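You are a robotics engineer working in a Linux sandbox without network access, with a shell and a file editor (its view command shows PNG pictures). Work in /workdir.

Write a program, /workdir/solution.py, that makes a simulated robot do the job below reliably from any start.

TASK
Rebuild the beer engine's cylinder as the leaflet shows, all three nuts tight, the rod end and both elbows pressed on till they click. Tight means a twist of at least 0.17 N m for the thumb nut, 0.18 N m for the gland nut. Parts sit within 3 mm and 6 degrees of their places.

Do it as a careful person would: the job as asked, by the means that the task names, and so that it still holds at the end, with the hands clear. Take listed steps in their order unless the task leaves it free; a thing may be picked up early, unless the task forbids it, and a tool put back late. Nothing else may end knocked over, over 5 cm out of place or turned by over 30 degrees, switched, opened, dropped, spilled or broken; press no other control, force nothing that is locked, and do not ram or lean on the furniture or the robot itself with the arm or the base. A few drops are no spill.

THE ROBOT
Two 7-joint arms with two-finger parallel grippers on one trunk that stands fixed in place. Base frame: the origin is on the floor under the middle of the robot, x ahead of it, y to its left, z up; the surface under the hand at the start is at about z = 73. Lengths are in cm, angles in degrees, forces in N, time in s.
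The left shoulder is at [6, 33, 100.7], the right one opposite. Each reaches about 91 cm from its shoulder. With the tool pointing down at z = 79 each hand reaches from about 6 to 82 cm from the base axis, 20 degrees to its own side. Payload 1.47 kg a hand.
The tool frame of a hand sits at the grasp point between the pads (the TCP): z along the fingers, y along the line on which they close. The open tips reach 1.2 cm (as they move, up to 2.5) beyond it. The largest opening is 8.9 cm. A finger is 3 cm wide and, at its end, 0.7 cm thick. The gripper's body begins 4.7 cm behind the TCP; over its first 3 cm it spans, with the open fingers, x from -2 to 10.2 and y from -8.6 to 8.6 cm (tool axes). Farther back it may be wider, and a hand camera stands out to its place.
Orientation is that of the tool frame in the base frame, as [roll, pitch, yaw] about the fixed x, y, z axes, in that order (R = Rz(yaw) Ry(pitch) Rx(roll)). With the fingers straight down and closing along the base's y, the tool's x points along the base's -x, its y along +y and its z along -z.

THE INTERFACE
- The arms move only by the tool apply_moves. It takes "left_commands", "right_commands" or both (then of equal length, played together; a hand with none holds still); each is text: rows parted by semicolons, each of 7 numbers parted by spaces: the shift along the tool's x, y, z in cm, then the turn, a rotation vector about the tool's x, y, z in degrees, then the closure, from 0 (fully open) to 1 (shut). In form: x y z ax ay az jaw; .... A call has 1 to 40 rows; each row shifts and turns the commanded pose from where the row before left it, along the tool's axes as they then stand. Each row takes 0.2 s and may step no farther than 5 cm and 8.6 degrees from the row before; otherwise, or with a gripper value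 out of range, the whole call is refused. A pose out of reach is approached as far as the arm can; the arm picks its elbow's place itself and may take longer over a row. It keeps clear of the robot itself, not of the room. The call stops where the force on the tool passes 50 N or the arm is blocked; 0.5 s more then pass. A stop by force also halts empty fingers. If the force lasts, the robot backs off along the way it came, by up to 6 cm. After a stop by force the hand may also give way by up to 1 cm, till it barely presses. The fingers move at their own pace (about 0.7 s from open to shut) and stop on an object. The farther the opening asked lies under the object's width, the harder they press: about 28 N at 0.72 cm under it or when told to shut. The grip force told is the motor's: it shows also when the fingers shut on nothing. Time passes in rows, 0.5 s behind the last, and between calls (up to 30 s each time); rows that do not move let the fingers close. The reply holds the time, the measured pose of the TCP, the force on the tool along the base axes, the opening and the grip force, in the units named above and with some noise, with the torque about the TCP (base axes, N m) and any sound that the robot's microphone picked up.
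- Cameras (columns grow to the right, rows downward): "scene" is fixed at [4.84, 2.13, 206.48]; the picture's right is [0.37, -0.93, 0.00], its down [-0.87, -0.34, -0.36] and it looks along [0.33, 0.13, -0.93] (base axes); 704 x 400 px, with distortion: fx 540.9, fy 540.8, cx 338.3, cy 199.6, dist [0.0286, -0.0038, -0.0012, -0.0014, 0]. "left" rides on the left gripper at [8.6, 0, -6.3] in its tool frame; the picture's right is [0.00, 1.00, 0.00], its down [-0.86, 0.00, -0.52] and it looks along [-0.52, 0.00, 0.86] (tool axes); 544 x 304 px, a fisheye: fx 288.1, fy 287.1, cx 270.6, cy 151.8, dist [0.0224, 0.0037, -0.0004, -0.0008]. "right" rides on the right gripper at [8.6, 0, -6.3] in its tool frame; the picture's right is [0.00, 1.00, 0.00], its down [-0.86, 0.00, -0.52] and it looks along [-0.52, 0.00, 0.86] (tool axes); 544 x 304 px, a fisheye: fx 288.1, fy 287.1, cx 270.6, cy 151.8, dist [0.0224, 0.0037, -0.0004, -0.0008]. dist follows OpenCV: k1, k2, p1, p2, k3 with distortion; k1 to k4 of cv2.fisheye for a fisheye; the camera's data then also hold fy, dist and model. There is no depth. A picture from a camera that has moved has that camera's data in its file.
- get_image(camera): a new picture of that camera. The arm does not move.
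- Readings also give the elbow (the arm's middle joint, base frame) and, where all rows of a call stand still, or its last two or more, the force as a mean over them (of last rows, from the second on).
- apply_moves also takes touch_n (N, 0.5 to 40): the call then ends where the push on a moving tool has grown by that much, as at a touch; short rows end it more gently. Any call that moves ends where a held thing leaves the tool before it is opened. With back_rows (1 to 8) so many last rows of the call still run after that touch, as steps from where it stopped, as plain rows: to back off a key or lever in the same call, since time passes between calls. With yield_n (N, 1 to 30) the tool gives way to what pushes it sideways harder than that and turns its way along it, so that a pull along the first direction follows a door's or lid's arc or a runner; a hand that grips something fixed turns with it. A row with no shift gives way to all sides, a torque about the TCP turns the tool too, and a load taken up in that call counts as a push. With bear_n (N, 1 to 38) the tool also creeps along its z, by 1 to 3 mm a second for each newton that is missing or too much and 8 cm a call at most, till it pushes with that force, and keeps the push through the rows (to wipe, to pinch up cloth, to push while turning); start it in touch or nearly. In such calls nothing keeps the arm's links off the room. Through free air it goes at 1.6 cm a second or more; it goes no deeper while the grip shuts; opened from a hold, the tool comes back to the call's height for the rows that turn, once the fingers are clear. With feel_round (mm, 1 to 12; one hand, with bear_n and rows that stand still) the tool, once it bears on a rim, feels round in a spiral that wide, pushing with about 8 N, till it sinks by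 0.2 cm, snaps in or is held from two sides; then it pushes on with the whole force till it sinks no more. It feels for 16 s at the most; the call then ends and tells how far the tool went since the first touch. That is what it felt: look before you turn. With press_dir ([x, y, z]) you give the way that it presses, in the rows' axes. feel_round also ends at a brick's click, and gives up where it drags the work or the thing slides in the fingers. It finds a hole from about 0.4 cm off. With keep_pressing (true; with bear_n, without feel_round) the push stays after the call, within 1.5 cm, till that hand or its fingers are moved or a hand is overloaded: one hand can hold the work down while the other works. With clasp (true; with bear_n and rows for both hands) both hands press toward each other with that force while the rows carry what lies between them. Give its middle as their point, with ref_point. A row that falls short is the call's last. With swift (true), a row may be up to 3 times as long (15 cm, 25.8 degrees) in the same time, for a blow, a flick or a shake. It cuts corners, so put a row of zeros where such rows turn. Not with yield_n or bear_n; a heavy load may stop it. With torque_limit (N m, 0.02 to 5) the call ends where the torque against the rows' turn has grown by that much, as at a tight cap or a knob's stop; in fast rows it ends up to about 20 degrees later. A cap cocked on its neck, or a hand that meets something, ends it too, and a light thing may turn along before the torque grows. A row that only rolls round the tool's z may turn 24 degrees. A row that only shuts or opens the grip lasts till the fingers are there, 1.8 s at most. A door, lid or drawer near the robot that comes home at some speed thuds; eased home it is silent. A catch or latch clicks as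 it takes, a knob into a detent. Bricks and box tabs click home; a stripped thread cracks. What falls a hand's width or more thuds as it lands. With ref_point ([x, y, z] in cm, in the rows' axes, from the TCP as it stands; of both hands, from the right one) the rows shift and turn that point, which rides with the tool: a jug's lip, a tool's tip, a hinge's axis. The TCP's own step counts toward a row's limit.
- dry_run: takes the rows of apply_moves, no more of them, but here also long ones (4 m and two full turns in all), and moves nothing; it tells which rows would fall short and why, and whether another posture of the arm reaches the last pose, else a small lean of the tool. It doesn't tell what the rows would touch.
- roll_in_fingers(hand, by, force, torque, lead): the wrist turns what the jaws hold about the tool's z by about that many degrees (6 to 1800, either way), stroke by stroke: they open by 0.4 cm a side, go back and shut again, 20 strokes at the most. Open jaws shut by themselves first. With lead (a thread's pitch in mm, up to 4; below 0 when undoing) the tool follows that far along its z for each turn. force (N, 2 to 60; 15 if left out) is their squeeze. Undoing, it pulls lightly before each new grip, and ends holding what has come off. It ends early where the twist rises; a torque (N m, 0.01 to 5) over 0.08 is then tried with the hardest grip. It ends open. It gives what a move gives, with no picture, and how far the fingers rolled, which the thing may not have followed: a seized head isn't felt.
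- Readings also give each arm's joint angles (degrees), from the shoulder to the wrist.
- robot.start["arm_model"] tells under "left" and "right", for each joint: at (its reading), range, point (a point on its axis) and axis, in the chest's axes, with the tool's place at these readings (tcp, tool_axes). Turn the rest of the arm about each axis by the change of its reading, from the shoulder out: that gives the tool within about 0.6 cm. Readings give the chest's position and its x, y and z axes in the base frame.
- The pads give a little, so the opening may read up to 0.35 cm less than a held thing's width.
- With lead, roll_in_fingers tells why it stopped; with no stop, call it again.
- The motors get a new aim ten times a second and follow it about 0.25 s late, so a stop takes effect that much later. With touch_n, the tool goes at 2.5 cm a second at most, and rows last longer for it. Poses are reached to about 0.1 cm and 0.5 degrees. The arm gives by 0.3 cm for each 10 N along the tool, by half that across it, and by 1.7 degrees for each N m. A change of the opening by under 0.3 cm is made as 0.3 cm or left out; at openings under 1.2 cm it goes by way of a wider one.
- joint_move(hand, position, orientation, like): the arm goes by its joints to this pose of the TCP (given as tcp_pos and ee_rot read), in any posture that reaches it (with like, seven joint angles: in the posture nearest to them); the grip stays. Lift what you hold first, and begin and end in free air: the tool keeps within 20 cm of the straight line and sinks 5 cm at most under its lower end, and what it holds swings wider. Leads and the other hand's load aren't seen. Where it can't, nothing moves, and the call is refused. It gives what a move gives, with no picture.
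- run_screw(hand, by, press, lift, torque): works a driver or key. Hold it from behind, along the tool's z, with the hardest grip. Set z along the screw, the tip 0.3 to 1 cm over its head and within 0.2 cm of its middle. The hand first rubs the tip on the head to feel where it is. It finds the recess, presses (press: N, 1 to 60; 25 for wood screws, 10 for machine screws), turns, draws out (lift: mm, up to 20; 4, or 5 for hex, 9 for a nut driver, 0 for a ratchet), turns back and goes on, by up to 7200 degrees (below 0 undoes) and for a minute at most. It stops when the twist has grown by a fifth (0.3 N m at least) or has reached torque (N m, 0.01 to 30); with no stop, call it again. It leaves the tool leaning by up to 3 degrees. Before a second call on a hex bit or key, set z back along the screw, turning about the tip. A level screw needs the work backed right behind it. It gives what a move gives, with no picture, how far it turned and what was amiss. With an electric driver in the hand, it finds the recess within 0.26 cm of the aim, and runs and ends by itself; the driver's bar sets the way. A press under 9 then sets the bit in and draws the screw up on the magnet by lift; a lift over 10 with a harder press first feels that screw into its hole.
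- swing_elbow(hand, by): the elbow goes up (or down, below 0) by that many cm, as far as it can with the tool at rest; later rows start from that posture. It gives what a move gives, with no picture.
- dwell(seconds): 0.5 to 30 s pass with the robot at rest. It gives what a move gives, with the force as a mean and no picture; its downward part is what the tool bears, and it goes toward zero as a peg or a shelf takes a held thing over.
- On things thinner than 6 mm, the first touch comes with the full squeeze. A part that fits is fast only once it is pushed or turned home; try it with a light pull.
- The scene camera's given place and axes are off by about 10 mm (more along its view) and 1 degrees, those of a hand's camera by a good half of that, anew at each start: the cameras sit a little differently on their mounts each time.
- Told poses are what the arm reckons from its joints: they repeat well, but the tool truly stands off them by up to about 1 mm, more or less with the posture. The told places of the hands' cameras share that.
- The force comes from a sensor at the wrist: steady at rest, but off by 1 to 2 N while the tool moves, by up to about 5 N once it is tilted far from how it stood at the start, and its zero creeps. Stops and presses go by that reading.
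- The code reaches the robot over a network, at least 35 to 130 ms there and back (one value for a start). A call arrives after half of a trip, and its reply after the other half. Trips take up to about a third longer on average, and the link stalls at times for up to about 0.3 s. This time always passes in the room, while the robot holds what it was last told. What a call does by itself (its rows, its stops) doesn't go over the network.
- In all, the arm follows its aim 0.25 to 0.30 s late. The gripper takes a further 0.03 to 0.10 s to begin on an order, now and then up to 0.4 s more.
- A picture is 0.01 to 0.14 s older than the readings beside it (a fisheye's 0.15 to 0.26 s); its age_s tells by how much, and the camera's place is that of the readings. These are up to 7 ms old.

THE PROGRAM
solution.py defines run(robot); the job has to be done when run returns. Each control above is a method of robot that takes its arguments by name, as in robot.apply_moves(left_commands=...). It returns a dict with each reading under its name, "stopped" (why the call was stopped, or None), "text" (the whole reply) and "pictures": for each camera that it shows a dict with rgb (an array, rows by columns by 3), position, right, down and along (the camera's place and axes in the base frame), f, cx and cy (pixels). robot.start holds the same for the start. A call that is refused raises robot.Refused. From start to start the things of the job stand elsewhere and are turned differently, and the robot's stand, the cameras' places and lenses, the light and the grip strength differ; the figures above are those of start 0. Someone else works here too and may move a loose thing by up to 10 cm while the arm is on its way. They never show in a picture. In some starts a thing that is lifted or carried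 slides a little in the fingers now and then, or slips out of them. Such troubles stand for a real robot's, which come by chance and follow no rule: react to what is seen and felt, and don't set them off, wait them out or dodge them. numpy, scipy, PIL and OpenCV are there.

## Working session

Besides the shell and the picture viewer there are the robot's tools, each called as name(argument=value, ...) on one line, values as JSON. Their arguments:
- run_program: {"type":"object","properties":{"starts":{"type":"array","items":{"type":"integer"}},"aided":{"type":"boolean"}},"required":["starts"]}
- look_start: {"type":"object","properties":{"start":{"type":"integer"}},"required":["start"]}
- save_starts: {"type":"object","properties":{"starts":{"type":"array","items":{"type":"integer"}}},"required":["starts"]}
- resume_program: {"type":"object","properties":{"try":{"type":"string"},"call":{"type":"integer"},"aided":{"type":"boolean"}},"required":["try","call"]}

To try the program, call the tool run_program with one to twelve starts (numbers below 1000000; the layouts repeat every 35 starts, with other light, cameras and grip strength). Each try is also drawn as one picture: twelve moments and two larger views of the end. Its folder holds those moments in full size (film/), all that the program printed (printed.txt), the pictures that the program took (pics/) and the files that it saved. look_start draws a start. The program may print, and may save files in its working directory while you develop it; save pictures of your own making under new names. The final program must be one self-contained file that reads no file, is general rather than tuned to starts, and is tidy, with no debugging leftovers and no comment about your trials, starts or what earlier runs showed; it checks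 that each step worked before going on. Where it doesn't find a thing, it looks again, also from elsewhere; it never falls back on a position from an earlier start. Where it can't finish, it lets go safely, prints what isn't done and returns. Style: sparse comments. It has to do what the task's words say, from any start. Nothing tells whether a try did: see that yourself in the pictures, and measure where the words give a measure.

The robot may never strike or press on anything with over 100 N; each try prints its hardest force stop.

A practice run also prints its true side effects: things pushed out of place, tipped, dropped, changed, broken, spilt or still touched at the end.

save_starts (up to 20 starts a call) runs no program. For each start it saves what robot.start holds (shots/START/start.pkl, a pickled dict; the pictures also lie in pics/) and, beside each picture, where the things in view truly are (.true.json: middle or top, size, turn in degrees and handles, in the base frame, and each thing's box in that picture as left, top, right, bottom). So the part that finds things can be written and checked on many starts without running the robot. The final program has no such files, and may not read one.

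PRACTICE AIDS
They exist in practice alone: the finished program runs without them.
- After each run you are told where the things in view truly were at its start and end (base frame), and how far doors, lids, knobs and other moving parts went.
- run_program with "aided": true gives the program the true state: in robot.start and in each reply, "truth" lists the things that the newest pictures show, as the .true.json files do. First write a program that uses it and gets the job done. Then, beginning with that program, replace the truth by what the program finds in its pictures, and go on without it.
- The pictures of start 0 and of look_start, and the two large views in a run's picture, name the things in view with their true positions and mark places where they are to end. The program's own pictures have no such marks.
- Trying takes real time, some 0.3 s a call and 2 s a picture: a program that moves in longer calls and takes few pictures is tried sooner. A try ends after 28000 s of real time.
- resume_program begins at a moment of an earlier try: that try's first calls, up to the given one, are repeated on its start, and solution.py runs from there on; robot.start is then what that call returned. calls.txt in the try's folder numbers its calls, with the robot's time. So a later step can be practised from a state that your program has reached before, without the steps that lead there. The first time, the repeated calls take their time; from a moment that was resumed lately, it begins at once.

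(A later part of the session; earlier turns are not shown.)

```bash
cd /workdir && cat src/e_hand.py src/g_cell.py
```

```text
class Hand:
    """One arm with its gripper and camera."""

    def __init__(self, cell, name, model, chest):
        self.cell, self.name = cell, name
        self.side = 1 if name == "left" else -1
        self.chain = Chain(model, chest)
        self.asked = WIDEST
        self.mount = np.zeros(6)
        self.base = None
        self.held, self.grip = None, None

    def reading(self, what):
        return np.array(self.cell.reply[f"{self.name}_{what}"], float)

    @property
    def pose(self):
        return frame(self.reading("tcp_pos"),
                     Rotation.from_euler("xyz", self.reading("ee_rot"), degrees=True).as_matrix())

    @property
    def opening(self):
        return float(self.reading("opening"))

    @property
    def force(self):
        return self.reading("wrist_force")

    @property
    def other(self):
        return next(h for h in self.cell.hands if h is not self)

    def shoot(self):
        picture = self.cell.call("get_image", camera=self.name)["pictures"][self.name]
        return Shot(picture, self.mount, self.pose, self.opening)

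    # ---- moving

    def row(self, D=np.eye(4), opening=None):
        opening = self.asked if opening is None else opening
        return [*D[:3, 3], *turn_of(D[:3, :3]), float(np.clip(1 - opening / WIDEST, 0, 1))]

    def play(self, rows, **how):
        for i in range(0, len(rows), 40):
            text = "; ".join(" ".join(f"{v:.4f}" for v in row) for row in rows[i:i + 40])
            reply = self.cell.call("apply_moves", **{f"{self.name}_commands": text}, **how)
            if reply["stopped"] or "out of reach" in reply["text"]:
                break
        return reply

    def follow(self, poses, still=0, **how):
        steps = [inv(A) @ B for A, B in zip([self.pose] + poses, poses)]
        return self.play([self.row(D) for D in steps] + [self.row()] * still, **how)

    def slide(self, by, step=0.5, still=0, **how):
        """Shifts the commanded pose along a straight line given in the base frame."""
        n = max(1, math.ceil(norm(by) / step))
        D = frame(self.pose[:3, :3].T @ np.asarray(by, float) / n)
        return self.play([self.row(D)] * n + [self.row()] * still, **how)

    def jaws(self, opening):
        self.asked = float(np.clip(opening, 0, WIDEST))
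        return self.play([self.row()])

    def off(self, goal):
        D = inv(self.pose) @ goal
        return norm(D[:3, 3]), norm(turn_of(D[:3, :3]))

    def settle(self, goal, within=0.025):
        for _ in range(4):
            shifted, turned = self.off(goal)
            if shifted < within and turned < 10 * within:
                break
            self.follow(glide(self.pose, goal, step=1), still=1)

    # ---- planning

    def clearance(self, poses, opening, balls, postures=None, load=None, fingers=True):
        """For each pose, how far hand, arm and load (balls in the tool's axes) keep from the balls and the floor."""
        poses = np.array(poses).reshape(-1, 4, 4)
        corners = hand_corners(opening)
        room = ((poses[:, 2, :3] @ corners[:, :3].T + poses[:, 2, 3:]) - corners[:, 3]).min(1) - self.cell.floor
        for i, T in enumerate(poses):
            P = carry(inv(T), balls[:, :3])
            near = (P[:, 0] ** 2 + P[:, 1] ** 2 < 200) & (P[:, 2] < 6) & (P[:, 2] > -32)
            if near.any():
                d = body_depth(P[near], opening)
                if fingers:
                    d = np.minimum(d, finger_depth(P[near], opening))
                room[i] = min(room[i], (d - balls[near, 3]).min())
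            if load is not None:
                near = ((P > load[:, :3].min(0) - 3) & (P < load[:, :3].max(0) + 3)).all(1)
                if near.any():
                    d = cdist(P[near], load[:, :3]) - balls[near, 3:] - load[:, 3]
                    room[i] = min(room[i], d.min() - 0.15)
        tall = balls[balls[:, 2] > BENCH + 8][::2]
        if postures is not None:
            _, points, axes = self.chain.forward(postures)
            for a, b, radius in self.links(poses, points, axes):
                room = np.minimum(room, np.minimum(a[:, 2], b[:, 2]) - radius - BENCH)
                if len(tall):
                    d = rod_depth(tall[None, :, :3], a[:, None], b[:, None], radius) - tall[:, 3]
                    room = np.minimum(room, d.min(1))
        return np.minimum(room, 3.0)

    @staticmethod
    def links(poses, points, axes):
        wrist, elbow = points[:, 5], points[:, 3]
        return [(carry_all(poses, (0, 0, -24.7)), wrist, 4.8),
                (wrist - 3 * axes[:, 5], wrist + 3 * axes[:, 5], 5.5),
                (wrist, wrist + 0.3 * (elbow - wrist), 7.0),
                (wrist + 0.3 * (elbow - wrist), elbow, 8.5)]

    def bulk(self):
        """Balls round this hand and forearm, for the other hand to keep clear of."""
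        T, points, axes = self.chain.forward(self.reading("joint angles")[None])
        balls = [(*carry(T[0], p), 7.5) for p in ((0, 0, -3), (5, 0, -8), (0, 0, -12), (0, 0, -20))]
        for a, b, radius in self.links(T, points, axes):
            balls += [(*(a[0] + t * (b[0] - a[0])), radius) for t in (0, 0.33, 0.67, 1)]
        return np.array(balls)

    def obstacles(self, skip=()):
        return np.vstack([self.cell.balls(list(skip) + [self.held]), self.other.bulk()])

    def load(self):
        if self.held is None:
            return None
        balls = self.held.balls(self.grip)
        return balls[::1 + len(balls) // 250]

    def passable(self, path, balls, margin):
        poses = [self.pose] + path
        q, short = self.chain.solve(poses)
        roll = np.unwrap(q[:, 6], period=360)
        now = self.reading("joint angles")[6]
        roll += 360 * round((now - roll[0]) / 360)
        roll += (now - roll[0]) * np.linspace(1, 0, len(roll))
        if (abs(roll) > max(168, abs(now) + 1)).any() or (short[1:] > max(0.25, short[0])).any():
            return False
        if (abs(np.diff(q[:, 4])) > 45).any():
            return False
        dense = [T for A, B in zip(poses, poses[1:]) for T in glide(A, B, step=2.1)]
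        tips = np.array([T[2, 3] + T[2, 2] * tip_reach(self.opening) - 1.6 * abs(T[2, 0]) for T in dense])
        load = self.load()
        if load is not None:
            tips = np.minimum(tips, [carry(T, load[:, :3])[:, 2].min() for T in dense])
        if (tips - self.cell.floor < min(margin, tips[0] - self.cell.floor, tips[-1] - self.cell.floor) - 0.1).any():
            return False
        if self.clearance(poses[1:], self.opening, balls[:0], q[1:]).min() < margin:
            return False
        for part in (slice(2, None, 4), slice(None)):
            if len(dense[part]) and self.clearance(dense[part], self.opening, balls, load=load).min() < margin:
                return False
        tall = balls[balls[:, 2] > BENCH + 8]
        return self.clearance(poses[1:], self.opening, tall, q[1:]).min() >= margin

    def routes(self, goal):
        """Chains of way points to the goal, the plainest first."""
        start = self.pose
        yield []

        def raised(T, z, pull=0.0):
            p = T[:3, 3].copy()
            p[2] = max(p[2], z)
            p[:2] += pull * unit(self.chain.shoulder[:2] - p[:2])
            return frame(p, T[:3, :3])

        low = min(start[2, 3], goal[2, 3])
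        heights = [z for z in BENCH + np.array([9, 14, 20, 26, 32, 38, 44, 50]) if z > low]
        for z in heights:
            yield [raised(start, z), raised(goal, z)]
        for pull in (8, 16, -8):
            for z in heights[:-1]:
                yield [raised(start, z), raised(goal, z, pull), raised(goal, z)]
                yield [raised(start, z), raised(start, z, pull), raised(goal, z, pull), raised(goal, z)]
                yield [raised(start, z - 6), raised(start, z, pull), raised(goal, z, pull), raised(goal, z - 6)]
        chance = np.random.default_rng(0)
        for _ in range(150):
            ways = []
            for T in (start, goal):
                z = T[2, 3] + chance.uniform(0, 14)
                lean, yaw = lean_and_yaw(T)
                p = raised(T, z + chance.uniform(0, 14), chance.uniform(-6, 18))[:3, 3]
                p[:2] += chance.normal(0, 6, 2)
                ways.append([raised(T, z), tool_pose(p, yaw + chance.normal(0, 20), lean * chance.uniform(0, 1.1))])
            yield ways[0] + ways[1][::-1]

    def plan(self, goal, skip=(), margin=1.6):
        balls = self.obstacles(skip)
        ends = [self.pose, goal]
        tight = self.clearance(ends, self.opening, balls, self.chain.solve(ends)[0], self.load())
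        margin = min(margin, tight.min() - 0.08)
        for ways in self.routes(goal):
            stops = [self.pose] + ways + [goal]
            widest = int(np.argmax([apart(A, B) for A, B in zip(stops, stops[1:])]))
            for laps in (0, 1, -1):
                path = [T for i, (A, B) in enumerate(zip(stops, stops[1:]))
                        if not np.allclose(A, B) or i == widest for T in glide(A, B, laps * (i == widest))]
                if self.passable(path, balls, margin):
                    return path
        return None

    def travel(self, goal, skip=()):
        """Goes to the goal along a way that keeps clear of everything known."""
        for _ in range(3):
            path = self.plan(goal, skip)
            if path is None:
                break
            reply = self.follow(path, still=2)
            shifted, turned = self.off(goal)
            if reply["stopped"]:
                raise Trouble(f"the {self.name} hand was stopped on its way: {reply['stopped']}")
            if shifted < 0.6 and turned < 2:
                return
        raise Trouble(f"the {self.name} hand finds no way to {goal[:3, 3].round()}")

    def park(self):
        shoulder = self.chain.shoulder
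        p = shoulder + (24, 10 * self.side, 0)
        p[2] = BENCH + 37
        if norm(self.pose[:3, 3] - p) > 3:
            self.travel(tool_pose(p, 110 * self.side))

    def viewpoints(self, target, ranges, yaws, pitches, aim=0.0):
        """Poses that show the target, aim degrees from the picture's middle toward the fingers; with their room."""
        ray = turn((0, -31.1 - aim, 0)) @ UP
        keys = [(d, yaw, pitch) for d in ranges for yaw in yaws for pitch in pitches]
        poses = []
        for d, yaw, pitch in keys:
            R = (tool_pose((0, 0, 0), yaw) @ spin(y=pitch))[:3, :3]
            poses.append(frame(target - R @ (CAMERA + d * ray), R))
        q, short = self.chain.solve(poses)
        ease = self.chain.ease(q, short)
        good = np.flatnonzero(ease > 0.3)
        if not len(good):
            return []
        room = self.clearance([poses[i] for i in good], self.opening, self.obstacles(), q[good], self.load())
        return [(keys[i], poses[i], min(ease[i], 1)) for i, r in zip(good, room) if r > 1.8
                and poses[i][2, 3] - 3.2 > self.cell.floor + 1]


# ---------------------------------------------------------------- the workplace

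def calibrate(shots, pose):
    """Fits the mount of a hand's camera together with the bottom end's pose as that hand finds it."""
    def posed(x):
        return nudged(pose, np.r_[x[6:9], 0, 0, x[9]])

    mount = shots[0].mount
    x, told = np.r_[mount, 0, 0, 0, 0], np.zeros(10)
    spread = [0.6, 0.6, 1, 0.6, 0.6, 0.6, 2, 2, 0.04, 3]
    sights = [Sight(s, BOTTOM_END, lambda x, s=s: inv(s.place(x[:6])) @ posed(x)) for s in shots]
    for s in sights:
        alone = level_fit([s.shot], BOTTOM_END, pose, (2, 2, 1, 3), (14, 12, 10, 8, 7, 6, 5, 4, 3, 2, 2, 1.5))
        s.outline(x)
        s.target = s.shot.pixel(carry(alone.pose, s.P))
        s.weight = np.full(len(s.P), float(alone.share > 0.45 and alone.count > 120))
    x = Fit(sights, x, spread, (6, 4), told, matched=True).x
    sights += [Sight(s, BLOCK, lambda x, s=s: inv(s.place(x[:6])) @ posed(x) @ shift(BLOCK_X)) for s in shots]
    x = Fit(sights, x, spread, (5, 4, 3, 2), told).x
    sights += [Sight(s, FINGER_EDGES, lambda x, s=s: inv(s.place(x[:6])) @ s.tool, clear=True, masked=False)
               for s in shots]
    fit = Fit(sights, x, spread, (5, 4, 3, 2, 2, 1.5, 1.5), told)
    mount[:] = fit.x[:6]
    for s in shots:
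        s.mask_fingers()
    fit.pose = posed(fit.x)
    return fit


class Cell:
    def __init__(self, robot):
        self.robot, self.reply = robot, robot.start
        chest = frame(self.reply["chest position"], np.array(self.reply["chest axes"], float).T)
        self.hands = [Hand(self, name, robot.start["arm_model"][name], chest) for name in HANDS]
        self.workers = []
        self.floor = BENCH + 24
        self.plan = self.top = None
        self.base, self.block = Thing("bottom end", BOTTOM_END), Thing("block", BLOCK)
        self.leaflet = Thing("leaflet", LEAFLET, gap=1.0)
        self.parts = [Thing(name) for name in LOOKS for _ in range(1 + (name in ("barrel seal", "thumb nut")))]
        self.things = [self.base, self.block, self.leaflet] + self.parts

    def call(self, name, **arguments):
        reply = getattr(self.robot, name)(**arguments)
        if "left_tcp_pos" in reply:
            self.reply = reply
        return reply

    def balls(self, skip=()):
        return np.vstack([np.zeros((0, 4))] + [t.balls() for t in self.things if t.pose is not None and t not in skip])

    def overview(self):
        return Shot(self.call("get_image", camera="scene")["pictures"]["scene"], np.zeros(6))

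    def find_bottom_end(self):
        pictures = self.robot.start["pictures"]
        shots = [Shot(pictures["scene"], np.zeros(6))] + [Shot(pictures[h.name], h.mount, h.pose) for h in self.hands]
        fit = spot_bottom_end(shots)
        if fit.share < 0.5:
            for hand in self.hands:
                hand.park()
            fit = spot_bottom_end([self.overview()] + [hand.shoot() for hand in self.hands])
        if fit.share < 0.4:
            raise Trouble("the bottom end is not to be seen")
        self.base.pose = frame((*fit.pose[:2, 3], BENCH), fit.pose[:3, :3])

    def look_down(self, hand, target, yaw, pitch=0):
        """A picture of the target from above the tallest things, taken as nearly as asked."""
        yaw = heading(target - hand.chain.shoulder) + hand.side * yaw
        yaws = yaw + np.arange(-45, 46, 15)
        views = hand.viewpoints(target, (30, 33, 36, 40, 44), yaws, np.arange(-10, 51, 10))
        views = [v for v in views if v[1][2, 3] > BENCH + 28]
        views.sort(key=lambda v: v[0][0] / 3 + abs(v[0][1] - yaw) / 12 + abs(v[0][2] - pitch) / 10 - 2 * v[2])
        for _, pose, _ in views[:3]:
            if hand.plan(pose) is not None:
                hand.travel(pose)
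                return [hand.shoot()]
        return []

    def survey(self):
        self.find_bottom_end()
        self.workers = [h for h in self.hands if apart(frame(h.chain.shoulder), self.base.pose) < 80]
        shots = []
        for hand in self.workers:
            hand.other.park()
            mine = []
            for yaw, pitch in ((45, 0), (90, 20), (135, 0), (180, 20), (225, 10), (270, 20)):
                mine += self.look_down(hand, self.base.pose[:3, 3] + 4 * UP, yaw, pitch)
            for x, y, yaw in ((-14, -18, 180), (10, -18, 90), (10, 28, 90), (-14, 28, 180), (-12, 24, 45), (-12, -16, 45)):
                target = carry(self.base.pose, (x, y, 0))
                if self.nearest(target) is hand:
                    mine += self.look_down(hand, target, yaw, 15)
            if len(mine) < 3:
                raise Trouble(f"the {hand.name} hand cannot look at the bench")
            hand.base = self.base.pose = calibrate(mine, self.base.pose).pose
            shots += mine
        self.leaflet.pose = spot_leaflet(shots, self.base.pose).pose
        self.block.pose = level_fit(shots, BLOCK, self.base.pose @ shift(BLOCK_X), (0.5, 0.5, 0.02, 1)).pose
        self.plan = Plan(self.base.pose, (-36, 34), (-42, 58), 0.2)
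        self.top = bench_top(shots, self.plan)
        self.identify(self.parts, shots)
        self.seek([part for part in self.parts if part.pose is None])

    def nearest(self, target):
        return min(self.workers, key=lambda h: norm(h.chain.shoulder[:2] - target[:2]))

    def identify(self, parts, shots, near=None):
        """Finds the parts in the shots; those that do not show are left without a pose."""
        allowed = cv2.dilate(self.top, np.ones((11, 11), np.uint8))
        if near is not None:
            allowed = allowed * (np.linalg.norm(self.plan.P[..., :2] - near[:2], axis=-1) < 16)
        for part in parts:
            part.pose = None
        for part in parts:
            for s in shots:
                s.mask_fingers()
                if part.name != "barrel":
                    s.mask_sheet(self.leaflet.pose, (-21.6, -0.3), (21.6, 30.5))
            others = [t for t in self.things if t is not part and t is not self.leaflet]
            fit = sighting(shots, self.plan, allowed, part, others)
            if fit is not None and fit.merit > (0.2 if part.name == "barrel" else 0.3):
                part.pose = fit.pose
        tall = [p for p in self.parts if p.pose is None and p.name in ("piston", "barrel")]
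        self.floor = BENCH + (24 if tall else 5 if any(p.pose is None for p in self.parts) else 0)

    def seek(self, parts):
        """Looks for parts round where they were, then all over the bench."""
        wide = [carry(self.base.pose, (x, y, 0)) for y in (-20, 8, 36) for x in (-14, 12)]
        last = parts[0].centre if len(parts) == 1 and parts[0].pose is not None else None
        for near, targets, yaws in ((last, [last], (60, 150, 240)), (None, wide, (110, 220))):
            if not parts or targets[0] is None:
                continue
            self.floor = max(self.floor, BENCH + 24 * any(p.name in ("piston", "barrel") for p in parts))
            shots = []
            for target in targets:
                hand = self.nearest(target)
                hand.other.park()
                for yaw in yaws:
                    shots += self.look_down(hand, np.r_[target[:2], BENCH], yaw, 15)
            if shots:
                self.identify(parts, shots, near)
                parts = [p for p in parts if p.pose is None]
        if parts:
            raise Trouble("not found: " + ", ".join(p.name for p in parts))
```

```bash
cd /workdir && cat src/f_find.py
```

```text
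# ---------------------------------------------------------------- finding things

def tones(shot):
    """Red over green, blue over green and brightness, as logarithms and relative to the bench."""
    if not hasattr(shot, "tones"):
        L = np.log(shot.smooth + 12)
        u, v, g = L[..., 0] - L[..., 1], L[..., 2] - L[..., 1], L[..., 1]
        bench = (u < 0.04) & (u > -0.3) & (v < -0.17) & (v > -0.55) & (g > 3.8)
        if bench.sum() < 500:
            bench = np.ones_like(bench)
        for _ in range(2):
            middle = [np.median(a[bench]) for a in (u, v, g)]
            bench = (abs(u - middle[0]) < 0.08) & (abs(v - middle[1]) < 0.12) & (g > 3.8) | (bench & (bench.sum() < 500))
        shot.tones = np.dstack([u - middle[0], v - middle[1], g - middle[2]]).astype(np.float32)
    return shot.tones


def glassy(shot):
    """The picture with its faint bluish tinges brought out."""
    u, v, g = np.moveaxis(tones(shot), -1, 0)
    image = np.dstack([500 * v, 300 * (v - u), 220 * g])
    return np.maximum(image + 100 - cv2.GaussianBlur(image, (0, 0), 8), 0)


def ramp(x, low, high):
    return np.clip((x - low) / (high - low), 0, 1)


def foreign(t):
    """Near 1 where the tones are not the bench's, lit or shaded."""
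    u, v, g = np.moveaxis(t, -1, 0)
    shade = ramp(-g, 0.1, 1.0)
    return np.max([ramp(u - 0.1 * shade, 0.05, 0.13), ramp(v - 0.1 * shade, 0.09, 0.2), ramp(-v, 0.2, 0.35)], axis=0)


def tint(t, colour):
    """Near 1 where the tones are those of the colour."""
    u, v, g = np.moveaxis(t, -1, 0)
    plain = ramp(u + v, 0.08, 0.2) * ramp(-abs(u - 0.1), -0.2, -0.12) * ramp(-v, -0.45, -0.33)
    return {
        "purple": lambda: ramp(u, 0.08, 0.25) * ramp(v, 0.22, 0.42),
        "blue": lambda: ramp(v - u, 0.2, 0.6) * ramp(-u, -0.08, 0.03),
        "red": lambda: ramp(u, 0.2, 0.55) * ramp(v + 0.18 * u, -0.08, 0.04) * ramp(-v, -0.35, -0.2),
        "orange": lambda: ramp(u, 0.12, 0.3) * ramp(-v - 0.1 * u, -0.02, 0.08) * ramp(u + v, -0.1, 0.05),
        "yellow": lambda: ramp(-v, 0.1, 0.35) * ramp(-v - u, -0.05, 0.1),
        "brass": lambda: np.maximum(tint(t, "yellow"), 0.8 * tint(t, "white")),
        "white": lambda: plain * ramp(g, -0.45, -0.05),
        "black": lambda: plain * ramp(-g, 0, 0.4),
        "steel": lambda: plain,
        "glass": lambda: ramp(v - u, 0, 0.1) * ramp(-v, -0.35, -0.2) * ramp(-g, -0.15, 0.05),
        "bench": lambda: ramp(-u, -0.1, -0.05) * ramp(-abs(v), -0.2, -0.1) * ramp(g, -1.6, -1.2),
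    }[colour]()


LOOKS = {
    "top end": ("white", 1.3), "piston": ("white", 2.2), "inlet elbow": ("blue", 0.9), "outlet elbow": ("red", 0.9),
    "rod seal": ("purple", 0.8), "piston flap": ("orange", 0.7), "barrel seal": ("black", 0.5),
    "thumb nut": ("black", 1.3), "gland nut": ("brass", 1.8), "inlet valve": ("yellow", 1.7),
    "rod end": ("steel", 0.9), "barrel": ("glass", 4),
}


class Plan:
    """A level grid of places, in the axes of the given frame."""

    def __init__(self, origin, xs, ys, cell):
        self.origin, self.cell = origin, cell
        X, Y = np.meshgrid(np.arange(*xs, cell), np.arange(*ys, cell), indexing="ij")
        self.P = carry(origin, np.stack([X, Y, 0 * X], -1))

    def view(self, shot, image, height):
        uv = shot.pixel(self.P + height * UP)
        return sample(image, uv), shot.sees(uv).astype(np.float32)

    def blend(self, shots, colour, height, farthest=70):
        """How much of the colour the shots agree on at that height, and where they see anything."""
        total, weights = 0, 0
        for s in shots:
            values, seen = self.view(s, colour(tones(s)) if callable(colour) else tint(tones(s), colour), height)
            far = np.linalg.norm(self.P - s.place()[:3, 3], axis=-1)
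            weight = seen * (far < farthest) * (30 / np.maximum(far, 25)) ** 3
            total, weights = total + values * weight, weights + weight
        return (total / (weights + 1e-6)).astype(np.float32), (weights > 0).astype(np.float32)

    def patch(self, reach):
        ticks = np.arange(-int(reach / self.cell), int(reach / self.cell) + 1) * self.cell
        return np.meshgrid(ticks, ticks, indexing="ij")


def mean_under(values, seen, mask):
    mask = (mask / mask.sum()).astype(np.float32)
    cover = cv2.filter2D(seen, -1, mask, borderType=cv2.BORDER_CONSTANT)
    return cv2.filter2D(values * seen, -1, mask, borderType=cv2.BORDER_CONSTANT) / np.maximum(cover, 1e-3), cover


def peaks(score, count, spacing):
    score, found = score.copy(), []
    for _ in range(count):
        i, j = np.unravel_index(score.argmax(), score.shape)
        found.append((float(score[i, j]), i, j))
        score[max(i - spacing, 0):i + spacing + 1, max(j - spacing, 0):j + spacing + 1] = -9
    return found


def level_fit(shots, solids, pose, spread=(2, 2, 0.05, 5), reaches=(5, 4, 3, 2, 2, 1.5), **how):
    """Fits place and yaw of a body that keeps its tilt."""
    def posed(x):
        return nudged(pose, np.r_[x[:3], 0, 0, x[3]])

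    sights = [Sight(s, solids, lambda x, back=inv(s.place()): back @ posed(x), **how) for s in shots]
    fit = Fit(sights, np.zeros(4), spread, reaches)
    fit.pose = posed(fit.x)
    return fit


def spot_bottom_end(shots):
    """Rough pose of the bottom end: its plate and the wooden block before it stand out from the bench."""
    plan = Plan(shift(z=BENCH), (10, 110), (-90, 90), 0.6)
    views = [plan.view(s, foreign(tones(s)), 1.5) for s in shots]
    seen = sum(w for _, w in views)
    values = sum(v * w for v, w in views) / np.maximum(seen, 1)
    seen = np.minimum(seen, 1)
    X, Y = plan.patch(28)
    guesses = []
    for yaw in range(-90, 91, 6):
        x, y, _ = np.moveaxis(carry(spin(z=-yaw), np.stack([X, Y, 0 * X], -1)), -1, 0)
        plate = np.maximum(abs(x + 1.2) - 7.5, abs(y) - 7.9)
        block = np.maximum(abs(x + 20) - 2.25, abs(y) - 8)
        terms = [(1, plate < -0.6), (-1, (plate > 1.2) & (plate < 3.5)), (0.6, block < -0.4), (-0.6, (block > 1) & (block < 3))]
        score = 0
        for weight, mask in terms:
            mean, cover = mean_under(values, seen, mask)
            score = score + weight * (0.5 + (mean - 0.5) * ramp(cover, 0.1, 0.6))
        top, i, j = peaks(score, 1, 1)[0]
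        guesses.append((top, frame(plan.P[i, j]) @ spin(z=yaw)))
    guesses.sort(key=lambda g: -g[0])
    fits = [level_fit([s], BOTTOM_END, pose, (2, 2, 0.5, 5), (9, 8, 7, 6, 5, 4, 3, 2, 2, 1.5))
            for _, pose in guesses[:3] for s in shots]
    return max(fits, key=lambda f: f.share * min(f.count, 300))


def spot_leaflet(shots, base):
    """The leaflet is the wide white sheet that stands behind the bottom end."""
    plan = Plan(base, (0, 55), (-60, 50), 0.6)
    values, seen = plan.blend(shots, "white", 0.3, 90)
    X, Y = plan.patch(30)
    guesses = []
    for yaw in range(-30, 31, 3):
        x, y, _ = np.moveaxis(carry(spin(z=-yaw), np.stack([X, Y, 0 * X], -1)), -1, 0)
        sheet = (x > 0.3) & (x < 3) & (abs(y) < 21)
        before = (x > -3) & (x < -0.6) & (abs(y) < 21)
        beside = (abs(x) < 2.5) & (abs(y) > 23.5) & (abs(y) < 28)
        white, cover = mean_under(values, seen, sheet)
        score = white * cover - mean_under(values, seen, before)[0] - 0.5 * mean_under(values, seen, beside)[0]
        top, i, j = peaks(score, 1, 1)[0]
        guesses.append((top, frame(plan.P[i, j], base[:3, :3]) @ spin(z=yaw) @ spin(y=LEAFLET_LEAN)))
    return level_fit(shots, LEAFLET, max(guesses, key=lambda g: g[0])[1], (2, 2, 0.05, 3), (14, 10, 8, 6, 4, 3, 2))


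def rests(thing):
    """The ways in which a part can lie on the bench."""
    if thing.name.endswith("elbow"):
        turns = [spin(y=90) @ spin(z=side * 102) for side in (1, -1)]
    elif thing.name == "rod end":
        turns = [spin(y=97)]
    else:
        turns = [np.eye(4)]
    poses = []
    for T in turns:
        balls, middle = thing.balls(T), carry(T, thing.middle)
        T = shift(-middle[0], -middle[1], -(balls[:, 2] - balls[:, 3]).min()) @ T
        poses += [spin(z=yaw) @ T for yaw in range(0, 360, 360 if thing.round and abs(T[2, 2]) > 0.9 else 15)]
    return poses


def free_fit(shots, thing, pose, spread=(0.3, 0.1, 3, 10), reaches=(4, 3, 2, 2, 1.5), screens=()):
    """Fits a part's pose; spread is that of its place, height, tilt and heading."""
    middle = carry(pose, thing.middle)

    def posed(x):
        return frame(middle + x[:3], turn(x[3:])) @ frame(-middle) @ pose

    sights = [Sight(s, thing.solids, lambda x, back=inv(s.place()): back @ posed(x), screens, thing.name == "barrel")
              for s in shots]
    for s in sights if thing.name == "barrel" else ():
        s.image = glassy(s.shot)
    place, height, tilt, head = spread
    upright = thing.round and abs(pose[2, 2]) > 0.9
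    fit = Fit(sights, np.zeros(6), (place, place, height, tilt, tilt, 0 if upright else head), reaches)
    fit.pose = posed(fit.x)
    return fit


def best_views(shots, P, count):
    """The nearest shots that show the points."""
    shots = [s for s in shots if s.sees(s.pixel(P)).mean() > 0.85]
    return sorted(shots, key=lambda s: norm(s.place()[:3, 3] - P.mean(0)))[:count]


def colour_match(shots, thing, pose):
    P = carry(pose, thing.core)
    shares = []
    for s in shots:
        uv = s.pixel(P)
        uv = uv[s.sees(uv)]
        if len(uv):
            shares.append(tint(sample(tones(s), uv[:, None]), LOOKS[thing.name][0]).mean())
    return float(np.mean(shares)) if shares else 0.0


def judged_fit(shots, thing, pose, spread, **how):
    fit = free_fit(shots, thing, pose, spread, **how)
    fit.merit = fit.share * math.sqrt(0.1 + colour_match(shots, thing, fit.pose))
    return fit


def tumbled_fit(shots, thing, pose):
    """Tries a small part in every attitude near its place, for one that leans on something or has fallen over."""
    chance = np.random.default_rng(1)
    maps = [np.maximum(tint(tones(s), LOOKS[thing.name][0]), 0.6 * s.blind).astype(np.float32) for s in shots]
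    middle = thing.core.mean(0)
    skin = thing.skin[::1 + len(thing.skin) // 70, :3] - middle
    R = Rotation.random(1500, random_state=1).as_matrix()
    p = carry(pose, middle) + chance.normal(0, 0.15, (1500, 3))
    for spread in (14, 9, 5, 0):
        P = p[:, None] + 0.94 * skin @ R.transpose(0, 2, 1)
        score = np.mean([sample(m, s.pixel(P)).mean(1) for s, m in zip(shots, maps)], 0)
        order = np.argsort(0.2 * np.maximum(BENCH - P[..., 2].min(1), 0) - score)
        keep = []
        for k in order[:400]:
            axes = [2] if thing.round else [0, 2]
            if len(keep) < 30 and all(abs(R[k][:, axes] - R[n][:, axes]).max() > 0.3 for n in keep):
                keep.append(k)
        best = [frame(p[k], R[k]) @ frame(-middle) for k in keep[:6]]
        wobble = chance.normal(0, 1, (len(keep), 30, 6)) * spread * (np.arange(30) > 0)[:, None]
        R = Rotation.from_rotvec(wobble[..., :3].reshape(-1, 3), degrees=True).as_matrix() @ np.repeat(R[keep], 30, 0)
        p = np.repeat(p[keep], 30, 0) + 0.015 * wobble[..., 3:].reshape(-1, 3)
    return max((judged_fit(shots, thing, T, (0.3, 0.3, 12, 12)) for T in best), key=lambda f: f.merit)


def glass_map(shots, plan):
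    """High where the barrel stands: it tinges what lies behind it blue, and its upper rim most of all."""
    def ridges(t):
        blue = np.ascontiguousarray(t[..., 1])
        return ramp(cv2.morphologyEx(blue, cv2.MORPH_TOPHAT, np.ones((11, 11), np.uint8)), 0.015, 0.08)

    r = np.hypot(*plan.patch(4.5))
    terms = [(2, ridges, 11.3, (r > 2.1) & (r < 2.65), (r > 2.9) & (r < 3.6))]
    terms += [(1, lambda t: tint(t, "glass"), height, r < 2.4, (r > 3.3) & (r < 4.4)) for height in (1.5, 6)]
    score = 0
    for weight, response, height, inside, around in terms:
        values, seen = plan.blend(shots, response, height)
        mean, cover = mean_under(values, seen, inside)
        score = score + weight * (mean - mean_under(values, seen, around)[0]) * (cover > 0.6)
    return score / 3


def overlap(thing, pose, others):
    """How much of the part would lie inside the others."""
    P = carry(pose, thing.core)
    inside = np.zeros(len(P), bool)
    for other in others:
        if other.pose is not None and norm(other.centre - P.mean(0)) < 22:
            inside |= depth_in(other.solids, carry(inv(other.pose), P)) < 0.25
    return inside.mean()


def sighting(shots, plan, allowed, thing, others):
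    """The best fit of a part anywhere on the plan: first by its colour and outline, then by its edges."""
    colour, height = LOOKS[thing.name]
    poses, scores = rests(thing), []
    if colour == "glass":
        scores.append(glass_map(shots, plan) * allowed)
    else:
        values, seen = plan.blend(shots, colour, height)
        X, Y = plan.patch(9 if thing.name == "top end" else 4.5)
        for T in poses:
            depth = depth_in(thing.solids, carry(inv(T), np.stack([X, Y, 0 * X + height - 0.15], -1)))
            inside, cover = mean_under(values, seen, depth < 0)
            around, _ = mean_under(values, seen, (depth > 0.35) & (depth < 1.0))
            scores.append((inside - around) * (cover > 0.6) * allowed)
    scores, fits, spots = np.array(scores), [], []
    small = thing.skin[:, 2].max() < 4
    spread = (0.4, 0.25, 7, 12) if small else (0.5, 0.03, 0.3, 6)
    for top, i, j in peaks(scores.max(0), 25, int(1.5 / plan.cell)):
        if top < 0.06 or len(spots) > 4 or (spots and top < 0.55 * spots[0]):
            break
        i0, j0 = max(i - 3, 0), max(j - 3, 0)
        near = scores[:, i0:i + 4, j0:j + 4]
        for rank, k in enumerate(np.argsort(-near.max((1, 2)))[:4]):
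            di, dj = np.unravel_index(near[k].argmax(), near[k].shape)
            pose = frame(plan.P[i0 + di, j0 + dj], plan.origin[:3, :3]) @ poses[k]
            views = best_views(shots, carry(pose, thing.core) * (1, 1, 0) + (BENCH + height) * UP, 5)
            if not views or overlap(thing, pose, others) > 0.45:
                break
            fit = judged_fit(views, thing, pose, spread, reaches=(5, 4, 3, 2, 2, 1.5))
            if overlap(thing, fit.pose, others) < 0.45:
                fits.append((fit, views))
                spots += [top] * (rank == 0)
        if fits and max(f.share for f, _ in fits) > 0.72:
            break
    if not fits:
        return None
    fit, views = max(fits, key=lambda f: f[0].merit)
    if small and fit.share < 0.62:
        other = tumbled_fit(views, thing, fit.pose)
        return other if other.merit > fit.merit + 0.04 else fit
    return fit


def bench_top(shots, plan):
    """Which places of the plan lie on the bench."""
    values, seen = plan.blend(shots, "bench", 0, 90)
    green = cv2.morphologyEx((values > 0.6).astype(np.uint8), cv2.MORPH_OPEN, np.ones((15, 15), np.uint8))
    _, labels, stats, _ = cv2.connectedComponentsWithStats(green)
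    hull = cv2.convexHull(cv2.findNonZero((labels == 1 + stats[1:, cv2.CC_STAT_AREA].argmax()).astype(np.uint8)))
    return cv2.fillConvexPoly(np.zeros_like(green), hull, 1)
```

```bash
cd /workdir && cat src/h_grips.py src/i_work.py dev/m1.py dev/build.sh dev/logger.py
```

```text
# ---------------------------------------------------------------- ways to hold the parts

class Grip:
    """The tool's pose in a part's frame: the pads close on point, with pad = (x, distance from the tips) on it."""

    def __init__(self, width, point, yaw=0.0, pitch=0.0, pad=(0.0, 0.0), cost=0.0, play=1.1):
        R = (tool_pose((0, 0, 0), yaw) @ spin(y=pitch))[:3, :3]
        self.pose = frame(point - R @ (pad[0], 0, tip_reach(width) - pad[1]), R)
        self.width, self.gap, self.pitch, self.cost = width, width + play, pitch, cost


def tip_grip(width, low, pitch, yaw=0.0, at=(0, 0), cost=0.0):
    """A grip of something low, with the fingers' lowest corner at that height."""
    corner = -np.clip(pitch / 15, -1, 1) * 1.1
    point = np.array([*at, low + (1.5 - abs(corner)) * math.sin(math.radians(abs(pitch)))])
    return Grip(width, point, yaw, pitch, (corner, 0), cost + abs(pitch) / 45 + 0.15 * (pitch < 0))


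PITCHES = (0, 10, -10, 20, -20, 30, 40, 50)
WAISTS = {"barrel seal": (5.88, 0.1), "inlet valve": (1.42, 1.8), "piston flap": (3.38, 0.12),
          "thumb nut": (2.43, 0.6), "rod seal": (1.76, 0.3), "gland nut": (3.36, 0.9)}


def grips(name):
    if name in WAISTS:
        return [tip_grip(*WAISTS[name], pitch) for pitch in PITCHES]
    if name == "barrel":
        return [Grip(5.38, 9.7 * UP, 0, p, (0, 1.3), abs(p) / 60, 1.6) for p in PITCHES + (-30, -40)]
    if name == "piston":
        return [Grip(1.0, z * UP, 0, p, (0, 1.4), abs(p) / 60 + (19 - z) / 10, 2.5)
                for z in (19, 16.5) for p in PITCHES + (-30, -40, 65)]
    if name == "top end":
        return [tip_grip(3.0, 0.15, pitch, yaw, (-4.9, 0)) for yaw in (0, 180) for pitch in PITCHES]
    return []


class Seat:
    """Where a part goes: its poses in the bottom end's frame, and from how far above it is lowered."""

    def __init__(self, poses, rise, release=0.0, rolls=(0,), pitches=None):
        self.poses, self.rise, self.release, self.rolls, self.pitches = poses, rise, release, rolls, pitches


class Move:
    """A hand, a grip, and the tool's poses for taking a part and for seating it."""

    def __init__(self, score, hand, grip, take, seat):
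        self.score, self.hand, self.grip, self.take, self.seat = score, hand, grip, take, seat


# ---------------------------------------------------------------- handling

HOVER = 7.0


def above(T, by):
    return shift(z=by) @ T


class Handler(Cell):
    def rate(self, hand, ways, opening, balls, need, load=None):
        """Scores ways (lists of tool poses) by the arm's ease and by the room round the hand; -9 if barred."""
        ways = np.array(ways)
        q, short = hand.chain.solve(ways.reshape(-1, 4, 4))
        ease = hand.chain.ease(q, short).reshape(ways.shape[:2]).min(1)
        q = q.reshape(*ways.shape[:2], 7)
        ease[np.ptp(q[..., 6], axis=1) > 200] = -1
        scores = np.full(len(ways), -9.0)
        near = balls[(np.linalg.norm(balls[:, :2] - ways[0, 0, :2, 3], axis=1) < 25) | (balls[:, 2] > BENCH + 8)]
        for i in np.flatnonzero(ease > 0):
            low = min(T[2, 3] + T[2, 2] * tip_reach(opening) - 1.5 * abs(T[2, 0]) - opening / 2 * abs(T[2, 1]) for T in ways[i])
            if low < BENCH - 0.1 or hand.clearance(ways[i, 0], opening, near).min() < need:
                continue
            room = hand.clearance(ways[i], opening, near, q[i]).min()
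            if load is not None:
                room = min(room, hand.clearance(ways[i, -1], opening, near, load=load).min() + 0.5)
            if room >= need:
                scores[i] = min(ease[i], 1) + 1.2 * min(room, 0.8) + 0.1 * min(room, 2) - abs(q[i, 0, 6]) / 1000
        return scores

    def takes(self, hand, part, grip, pose=None):
        """The best tool pose for taking the part with this grip, and its score."""
        poses = [T @ grip.pose for T in part.variants(part.pose if pose is None else pose)]
        ways = [[T, T @ shift(z=-2), T @ shift(z=-4.5), T @ shift(z=-HOVER), above(T, 3)] for T in poses]
        scores = self.rate(hand, ways, grip.gap, self.balls([part]), 0.08)
        if scores.max() > -9 and hand.clearance(poses[scores.argmax()], grip.gap, part.balls(pose), fingers=False)[0] < 0.1:
            return -9, None
        return scores.max(), poses[scores.argmax()]

    def seats(self, hand, part, grip, seat):
        """The best of the seat's poses for a part held with this grip, and its score."""
        poses = [T for pose in seat.poses for T in part.variants(pose)]
        heights = np.linspace(seat.release, seat.rise + 1, 2 + int((seat.rise - seat.release) / 2.5))
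        ways = [[above(hand.base @ T @ spin(z=roll) @ grip.pose, z) for z in heights for roll in seat.rolls] for T in poses]
        scores = self.rate(hand, ways, grip.gap, self.balls([part]), 0.08)
        return scores.max(), poses[scores.argmax()]

    def choose(self, part, seat):
        best = None
        for grip in sorted(grips(part.name), key=lambda g: g.cost):
            if seat.pitches is not None and grip.pitch not in seat.pitches:
                continue
            if best is not None and best.score > 4.3 - grip.cost:
                break
            for hand in self.workers:
                taking, take = self.takes(hand, part, grip)
                if taking > -9:
                    seating, pose = self.seats(hand, part, grip, seat)
                    if seating > -9 and (best is None or taking + seating - grip.cost > best.score):
                        best = Move(taking + seating - grip.cost, hand, grip, take, pose)
        return best

    def screens(self, part):
        return [(t.solids, t.pose) for t in self.things if t is not part and t.pose is not None and t.name != "barrel"
                and t is not self.leaflet and norm(t.centre - part.centre) < 16]

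    def refit(self, part, shots):
        """Corrects a loose part's pose from near; False if it is not there."""
        upright = part.pose[2, 2] > 0.97
        level = upright and part.pose[2, 3] < BENCH + 0.25
        pose = part.pose
        if level:
            pose = frame((*pose[:2, 3], BENCH), swing(pose[:3, 2], UP) @ pose[:3, :3])
        spread = (0.4, 0.03, 0.2, 4) if level else (0.4, 0.08, 3, 6)
        fit = judged_fit(shots, part, pose, spread, reaches=(9, 7, 5, 4, 3, 2, 2, 1.5), screens=self.screens(part))
        if fit.count < 15 or fit.merit < (0.15 if part.name == "barrel" else 0.3):
            return False
        part.pose = fit.pose
        return True

    def grasp(self, part, move):
        """Looks at the part from near, closes on it and lifts it a little; False if that came to nothing."""
        hand, grip = move.hand, move.grip
        hand.other.park()
        hand.jaws(grip.gap)
        hand.travel(move.take @ shift(z=-HOVER))
        before = part.pose
        if not self.refit(part, [hand.shoot()]):
            self.seek([part])
            return False
        take = min((T @ grip.pose for T in part.variants(part.pose, 1)), key=lambda T: abs(T - move.take)[:3, :3].sum())
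        if norm(part.pose[:3, 3] - before[:3, 3]) > 0.8:
            return False
        hand.follow(glide(hand.pose, take @ shift(z=-3.5)), still=1)
        hand.settle(take @ shift(z=-3.5))
        reply = hand.follow(glide(hand.pose, take @ shift(z=-0.6), step=0.3) + glide(take @ shift(z=-0.6), take, step=0.12),
                            still=1, touch_n=4)
        if reply["stopped"] and hand.off(take)[0] > 0.25:
            hand.follow(glide(hand.pose, take @ shift(z=-HOVER)), still=1)
            return False
        hand.jaws(grip.width - SQUEEZE.get(part.name, 0.9))
        if not -0.6 < hand.opening - grip.width < 0.3 or hand.reading("grasp_force") < 1:
            hand.jaws(grip.gap)
            hand.follow(glide(hand.pose, take @ shift(z=-HOVER)), still=1)
            return False
        hand.held, hand.grip = part, inv(hand.pose) @ take @ inv(grip.pose)
        hand.grip[1, 3] = inv(grip.pose)[1, 3]
        part.pose = None
        hand.slide(3 * UP, still=1)
        return True

    def fetch(self, part, seat):
        for _ in range(6):
            move = self.choose(part, seat)
            if move is None:
                raise Trouble(f"no grip for the {part.name}")
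            if self.grasp(part, move):
                return move
        raise Trouble(f"the {part.name} could not be taken")

    def check_hold(self, hand, shot):
        part = hand.held
        fit = judged_fit([shot], part, shot.tool @ hand.grip, (0.05, 0.05, 1, 1), reaches=(7, 5, 4, 3, 2, 2, 1.5))
        return fit

    def aim(self, hand, shot):
        """The bottom end's pose as the hand finds it from where it now is."""
        screens = [(hand.held.solids, shot.tool @ hand.grip)] * (hand.held.name != "barrel") + self.screens(self.base)
        fit = level_fit([shot], BOTTOM_END, hand.base, (0.1, 0.1, 0.04, 0.2), (4, 3, 2, 2, 1.5), screens=screens)
        return fit.pose if fit.count > 60 and fit.share > 0.35 else hand.base

    def let_go(self, hand, gap):
        part = hand.held
        part.pose = hand.pose @ hand.grip
        hand.jaws(gap)
        hand.held = None

    def put(self, part, seat):
        move = self.fetch(part, seat)
        hand = move.hand
        hand.travel(above(hand.base @ move.seat @ inv(hand.grip), seat.rise + 1))
        shot = hand.shoot()
        self.check_hold(hand, shot)
        goal = self.aim(hand, shot) @ move.seat @ inv(hand.grip)
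        hand.settle(above(goal, seat.rise))
        hand.slide(-(seat.rise - seat.release + 0.15) * UP, 0.12, touch_n=4)
        print(part.name, "ends", (hand.pose[2, 3] - goal[2, 3]).round(2), self.reply["stopped"], hand.force)
        hand.shoot()
        self.let_go(hand, move.grip.gap)
        hand.slide(hand.pose[:3, 2] * -HOVER, 1, still=1)
        hand.shoot()


SQUEEZE = {"barrel seal": 0.3}


def run(robot):
    cell = Handler(robot)
    _wrap(Handler, "choose", lambda s, m, part, seat: note("choose", part.name, m and (m.hand.name, m.grip.pitch, round(m.score, 2), lean_and_yaw(m.take)[1], heading(m.seat[:3, 0]))))
    cell.survey()
    note([(p.name, p.centre.round(1)) for p in cell.parts])
    save_state(cell, "survey")
    P = lambda name: next(p for p in cell.parts if p.name == name)
    cell.put(P("barrel seal"), Seat([shift(z=SEAT)], 1.0))
    save_state(cell, "ring")
    cell.put(P("inlet valve"), Seat([shift(z=SEAT - 1.35)], 1.8))
    save_state(cell, "valve")
    cell.put(P("barrel"), Seat([shift(z=SEAT)], 2.2))
    save_state(cell, "barrel")
    cell.put(P("piston"), Seat([shift(z=4.56)], 10.8))
    save_state(cell, "piston")
#!/bin/bash
# build.sh main.py [final | state.pkl]
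cd /workdir
cat src/[a-y]_*.py $1 > solution.py
if [ "$2" != final ]; then
  cat dev/logger.py >> solution.py
  python3 -c "
import sys,zlib,base64,pickle
f='$2'
print('STATE =',repr(base64.b64encode(zlib.compress(open(f,'rb').read())).decode() if f else None))
if f: print('resume at call',pickle.load(open(f,'rb'))['n'],file=sys.stderr)" >> solution.py
fi
python3 -m py_compile solution.py && wc -l solution.py


class Logged:
    def __init__(self, robot):
        self._r, self.start, self.Refused, self.log = robot, robot.start, robot.Refused, [("start", {}, robot.start)]

    def __getattr__(self, name):
        def call(**k):
            try:
                r = getattr(self._r, name)(**k)
            except self.Refused as e:
                self.log.append((name, k, str(e)))
                raise
            keep = dict(r)
            if name != "get_image":
                keep.pop("pictures", None)
            self.log.append((name, k, keep))
            for t in r.get("truth") or []:
                DEV["truth"].setdefault(t["name"], {})
                DEV["last"] = r["truth"]
            odd = [l for l in r["text"].split("\n") if not l.startswith(("left_", "right_", "time", "chest", "left joints", "right joints")) and l.strip()]
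            if name != "get_image" and odd and (VERBOSE or any("touch" not in l for l in odd)):
                note("  ~", name, " | ".join(odd)[:260])
            return r
        return call


DEV = {"truth": {}, "fits": [], "notes": [], "base": 0}
VERBOSE = True


def note(*a):
    import io
    f = io.StringIO()
    print(f"[{DEV['base'] + len(DEV['robot'].log) - 1}]", *a, file=f)
    open("notes.txt", "a").write(f.getvalue())


def _wrap(cls, name, after):
    old = getattr(cls, name)

    def new(self, *a, **k):
        r = old(self, *a, **k)
        after(self, r, *a, **k)
        return r
    setattr(cls, name, new)


_Fit_init = Fit.__init__


def _fit_init(self, sights, *a, **k):
    _Fit_init(self, sights, *a, **k)
    import sys
    f = sys._getframe(1)
    names = []
    while f and len(names) < 6:
        names.append(f.f_code.co_name)
        f = f.f_back
    if not {"sighting", "calibrate", "spot_bottom_end", "survey", "tumbled_fit"} & set(names):
        tag = [n for n in names if n not in ("free_fit", "judged_fit", "level_fit", "new", "<genexpr>", "<listcomp>")][0]
        for s in sights:
            if len(s.P):
                DEV["fits"].append((DEV["base"] + len(DEV["robot"].log) - 1, tag, getattr(s.shot, "call", 0),
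                                    s.shot.lens(carry(s.relative(self.x), s.P)).astype(np.float32), self.share))
        note("  fit", tag, self.x.round(2), "n", self.count, "share %.2f" % self.share)


Fit.__init__ = _fit_init
_wrap(Hand, "shoot", lambda self, r: setattr(r, "call", DEV["base"] + len(DEV["robot"].log) - 1))


def save_state(cell, tag):
    import pickle
    n = DEV["base"] + len(DEV["robot"].log) - 1
    keep = {k: v for k, v in cell.__dict__.items() if k not in ("robot", "reply")}
    robot, reply = cell.robot, cell.reply
    cell.robot = cell.reply = None
    state = {"n": n, "hands": [{k: v for k, v in h.__dict__.items() if k not in ("cell", "chain", "held")} for h in cell.hands],
             "things": [{k: v for k, v in t.__dict__.items() if k not in ("solids", "skin", "core", "middle")} for t in cell.things],
             "workers": [h.name for h in cell.workers], "floor": cell.floor, "top": np.packbits(cell.top), "origin": cell.plan.origin,
             "extra": {k: v for k, v in keep.items() if k in ("done",)}}
    cell.robot, cell.reply = robot, reply
    pickle.dump(state, open(f"state_{tag}.pkl", "wb"))
    note("== state", tag)


def load_state(cell, blob):
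    import pickle, base64, zlib
    state = pickle.loads(zlib.decompress(base64.b64decode(blob)))
    DEV["base"] = state["n"]
    for h, d in zip(cell.hands, state["hands"]):
        h.__dict__.update(d)
    for t, d in zip(cell.things, state["things"]):
        t.__dict__.update(d)
    cell.workers = [h for h in cell.hands if h.name in state["workers"]]
    cell.floor = state["floor"]
    cell.plan = Plan(state["origin"], (-36, 34), (-42, 58), 0.2)
    cell.top = np.unpackbits(state["top"])[:cell.plan.P[..., 0].size].reshape(cell.plan.P.shape[:2])
    cell.__dict__.update(state["extra"])


_run = run


def run(robot):
    import pickle, time, traceback
    np.set_printoptions(precision=2, suppress=True, linewidth=170)
    r = DEV["robot"] = Logged(robot)
    t = time.time(); c = time.process_time()
    try:
        _run(r)
    except Exception:
        print("".join(traceback.format_exc().splitlines(True)[-7:]))
    finally:
        pickle.dump(r.log, open("log.pkl", "wb"))
        pickle.dump((DEV["base"], DEV["fits"]), open("fits.pkl", "wb"))
        print("real %.0f cpu %.0f" % (time.time() - t, time.process_time() - c))
```

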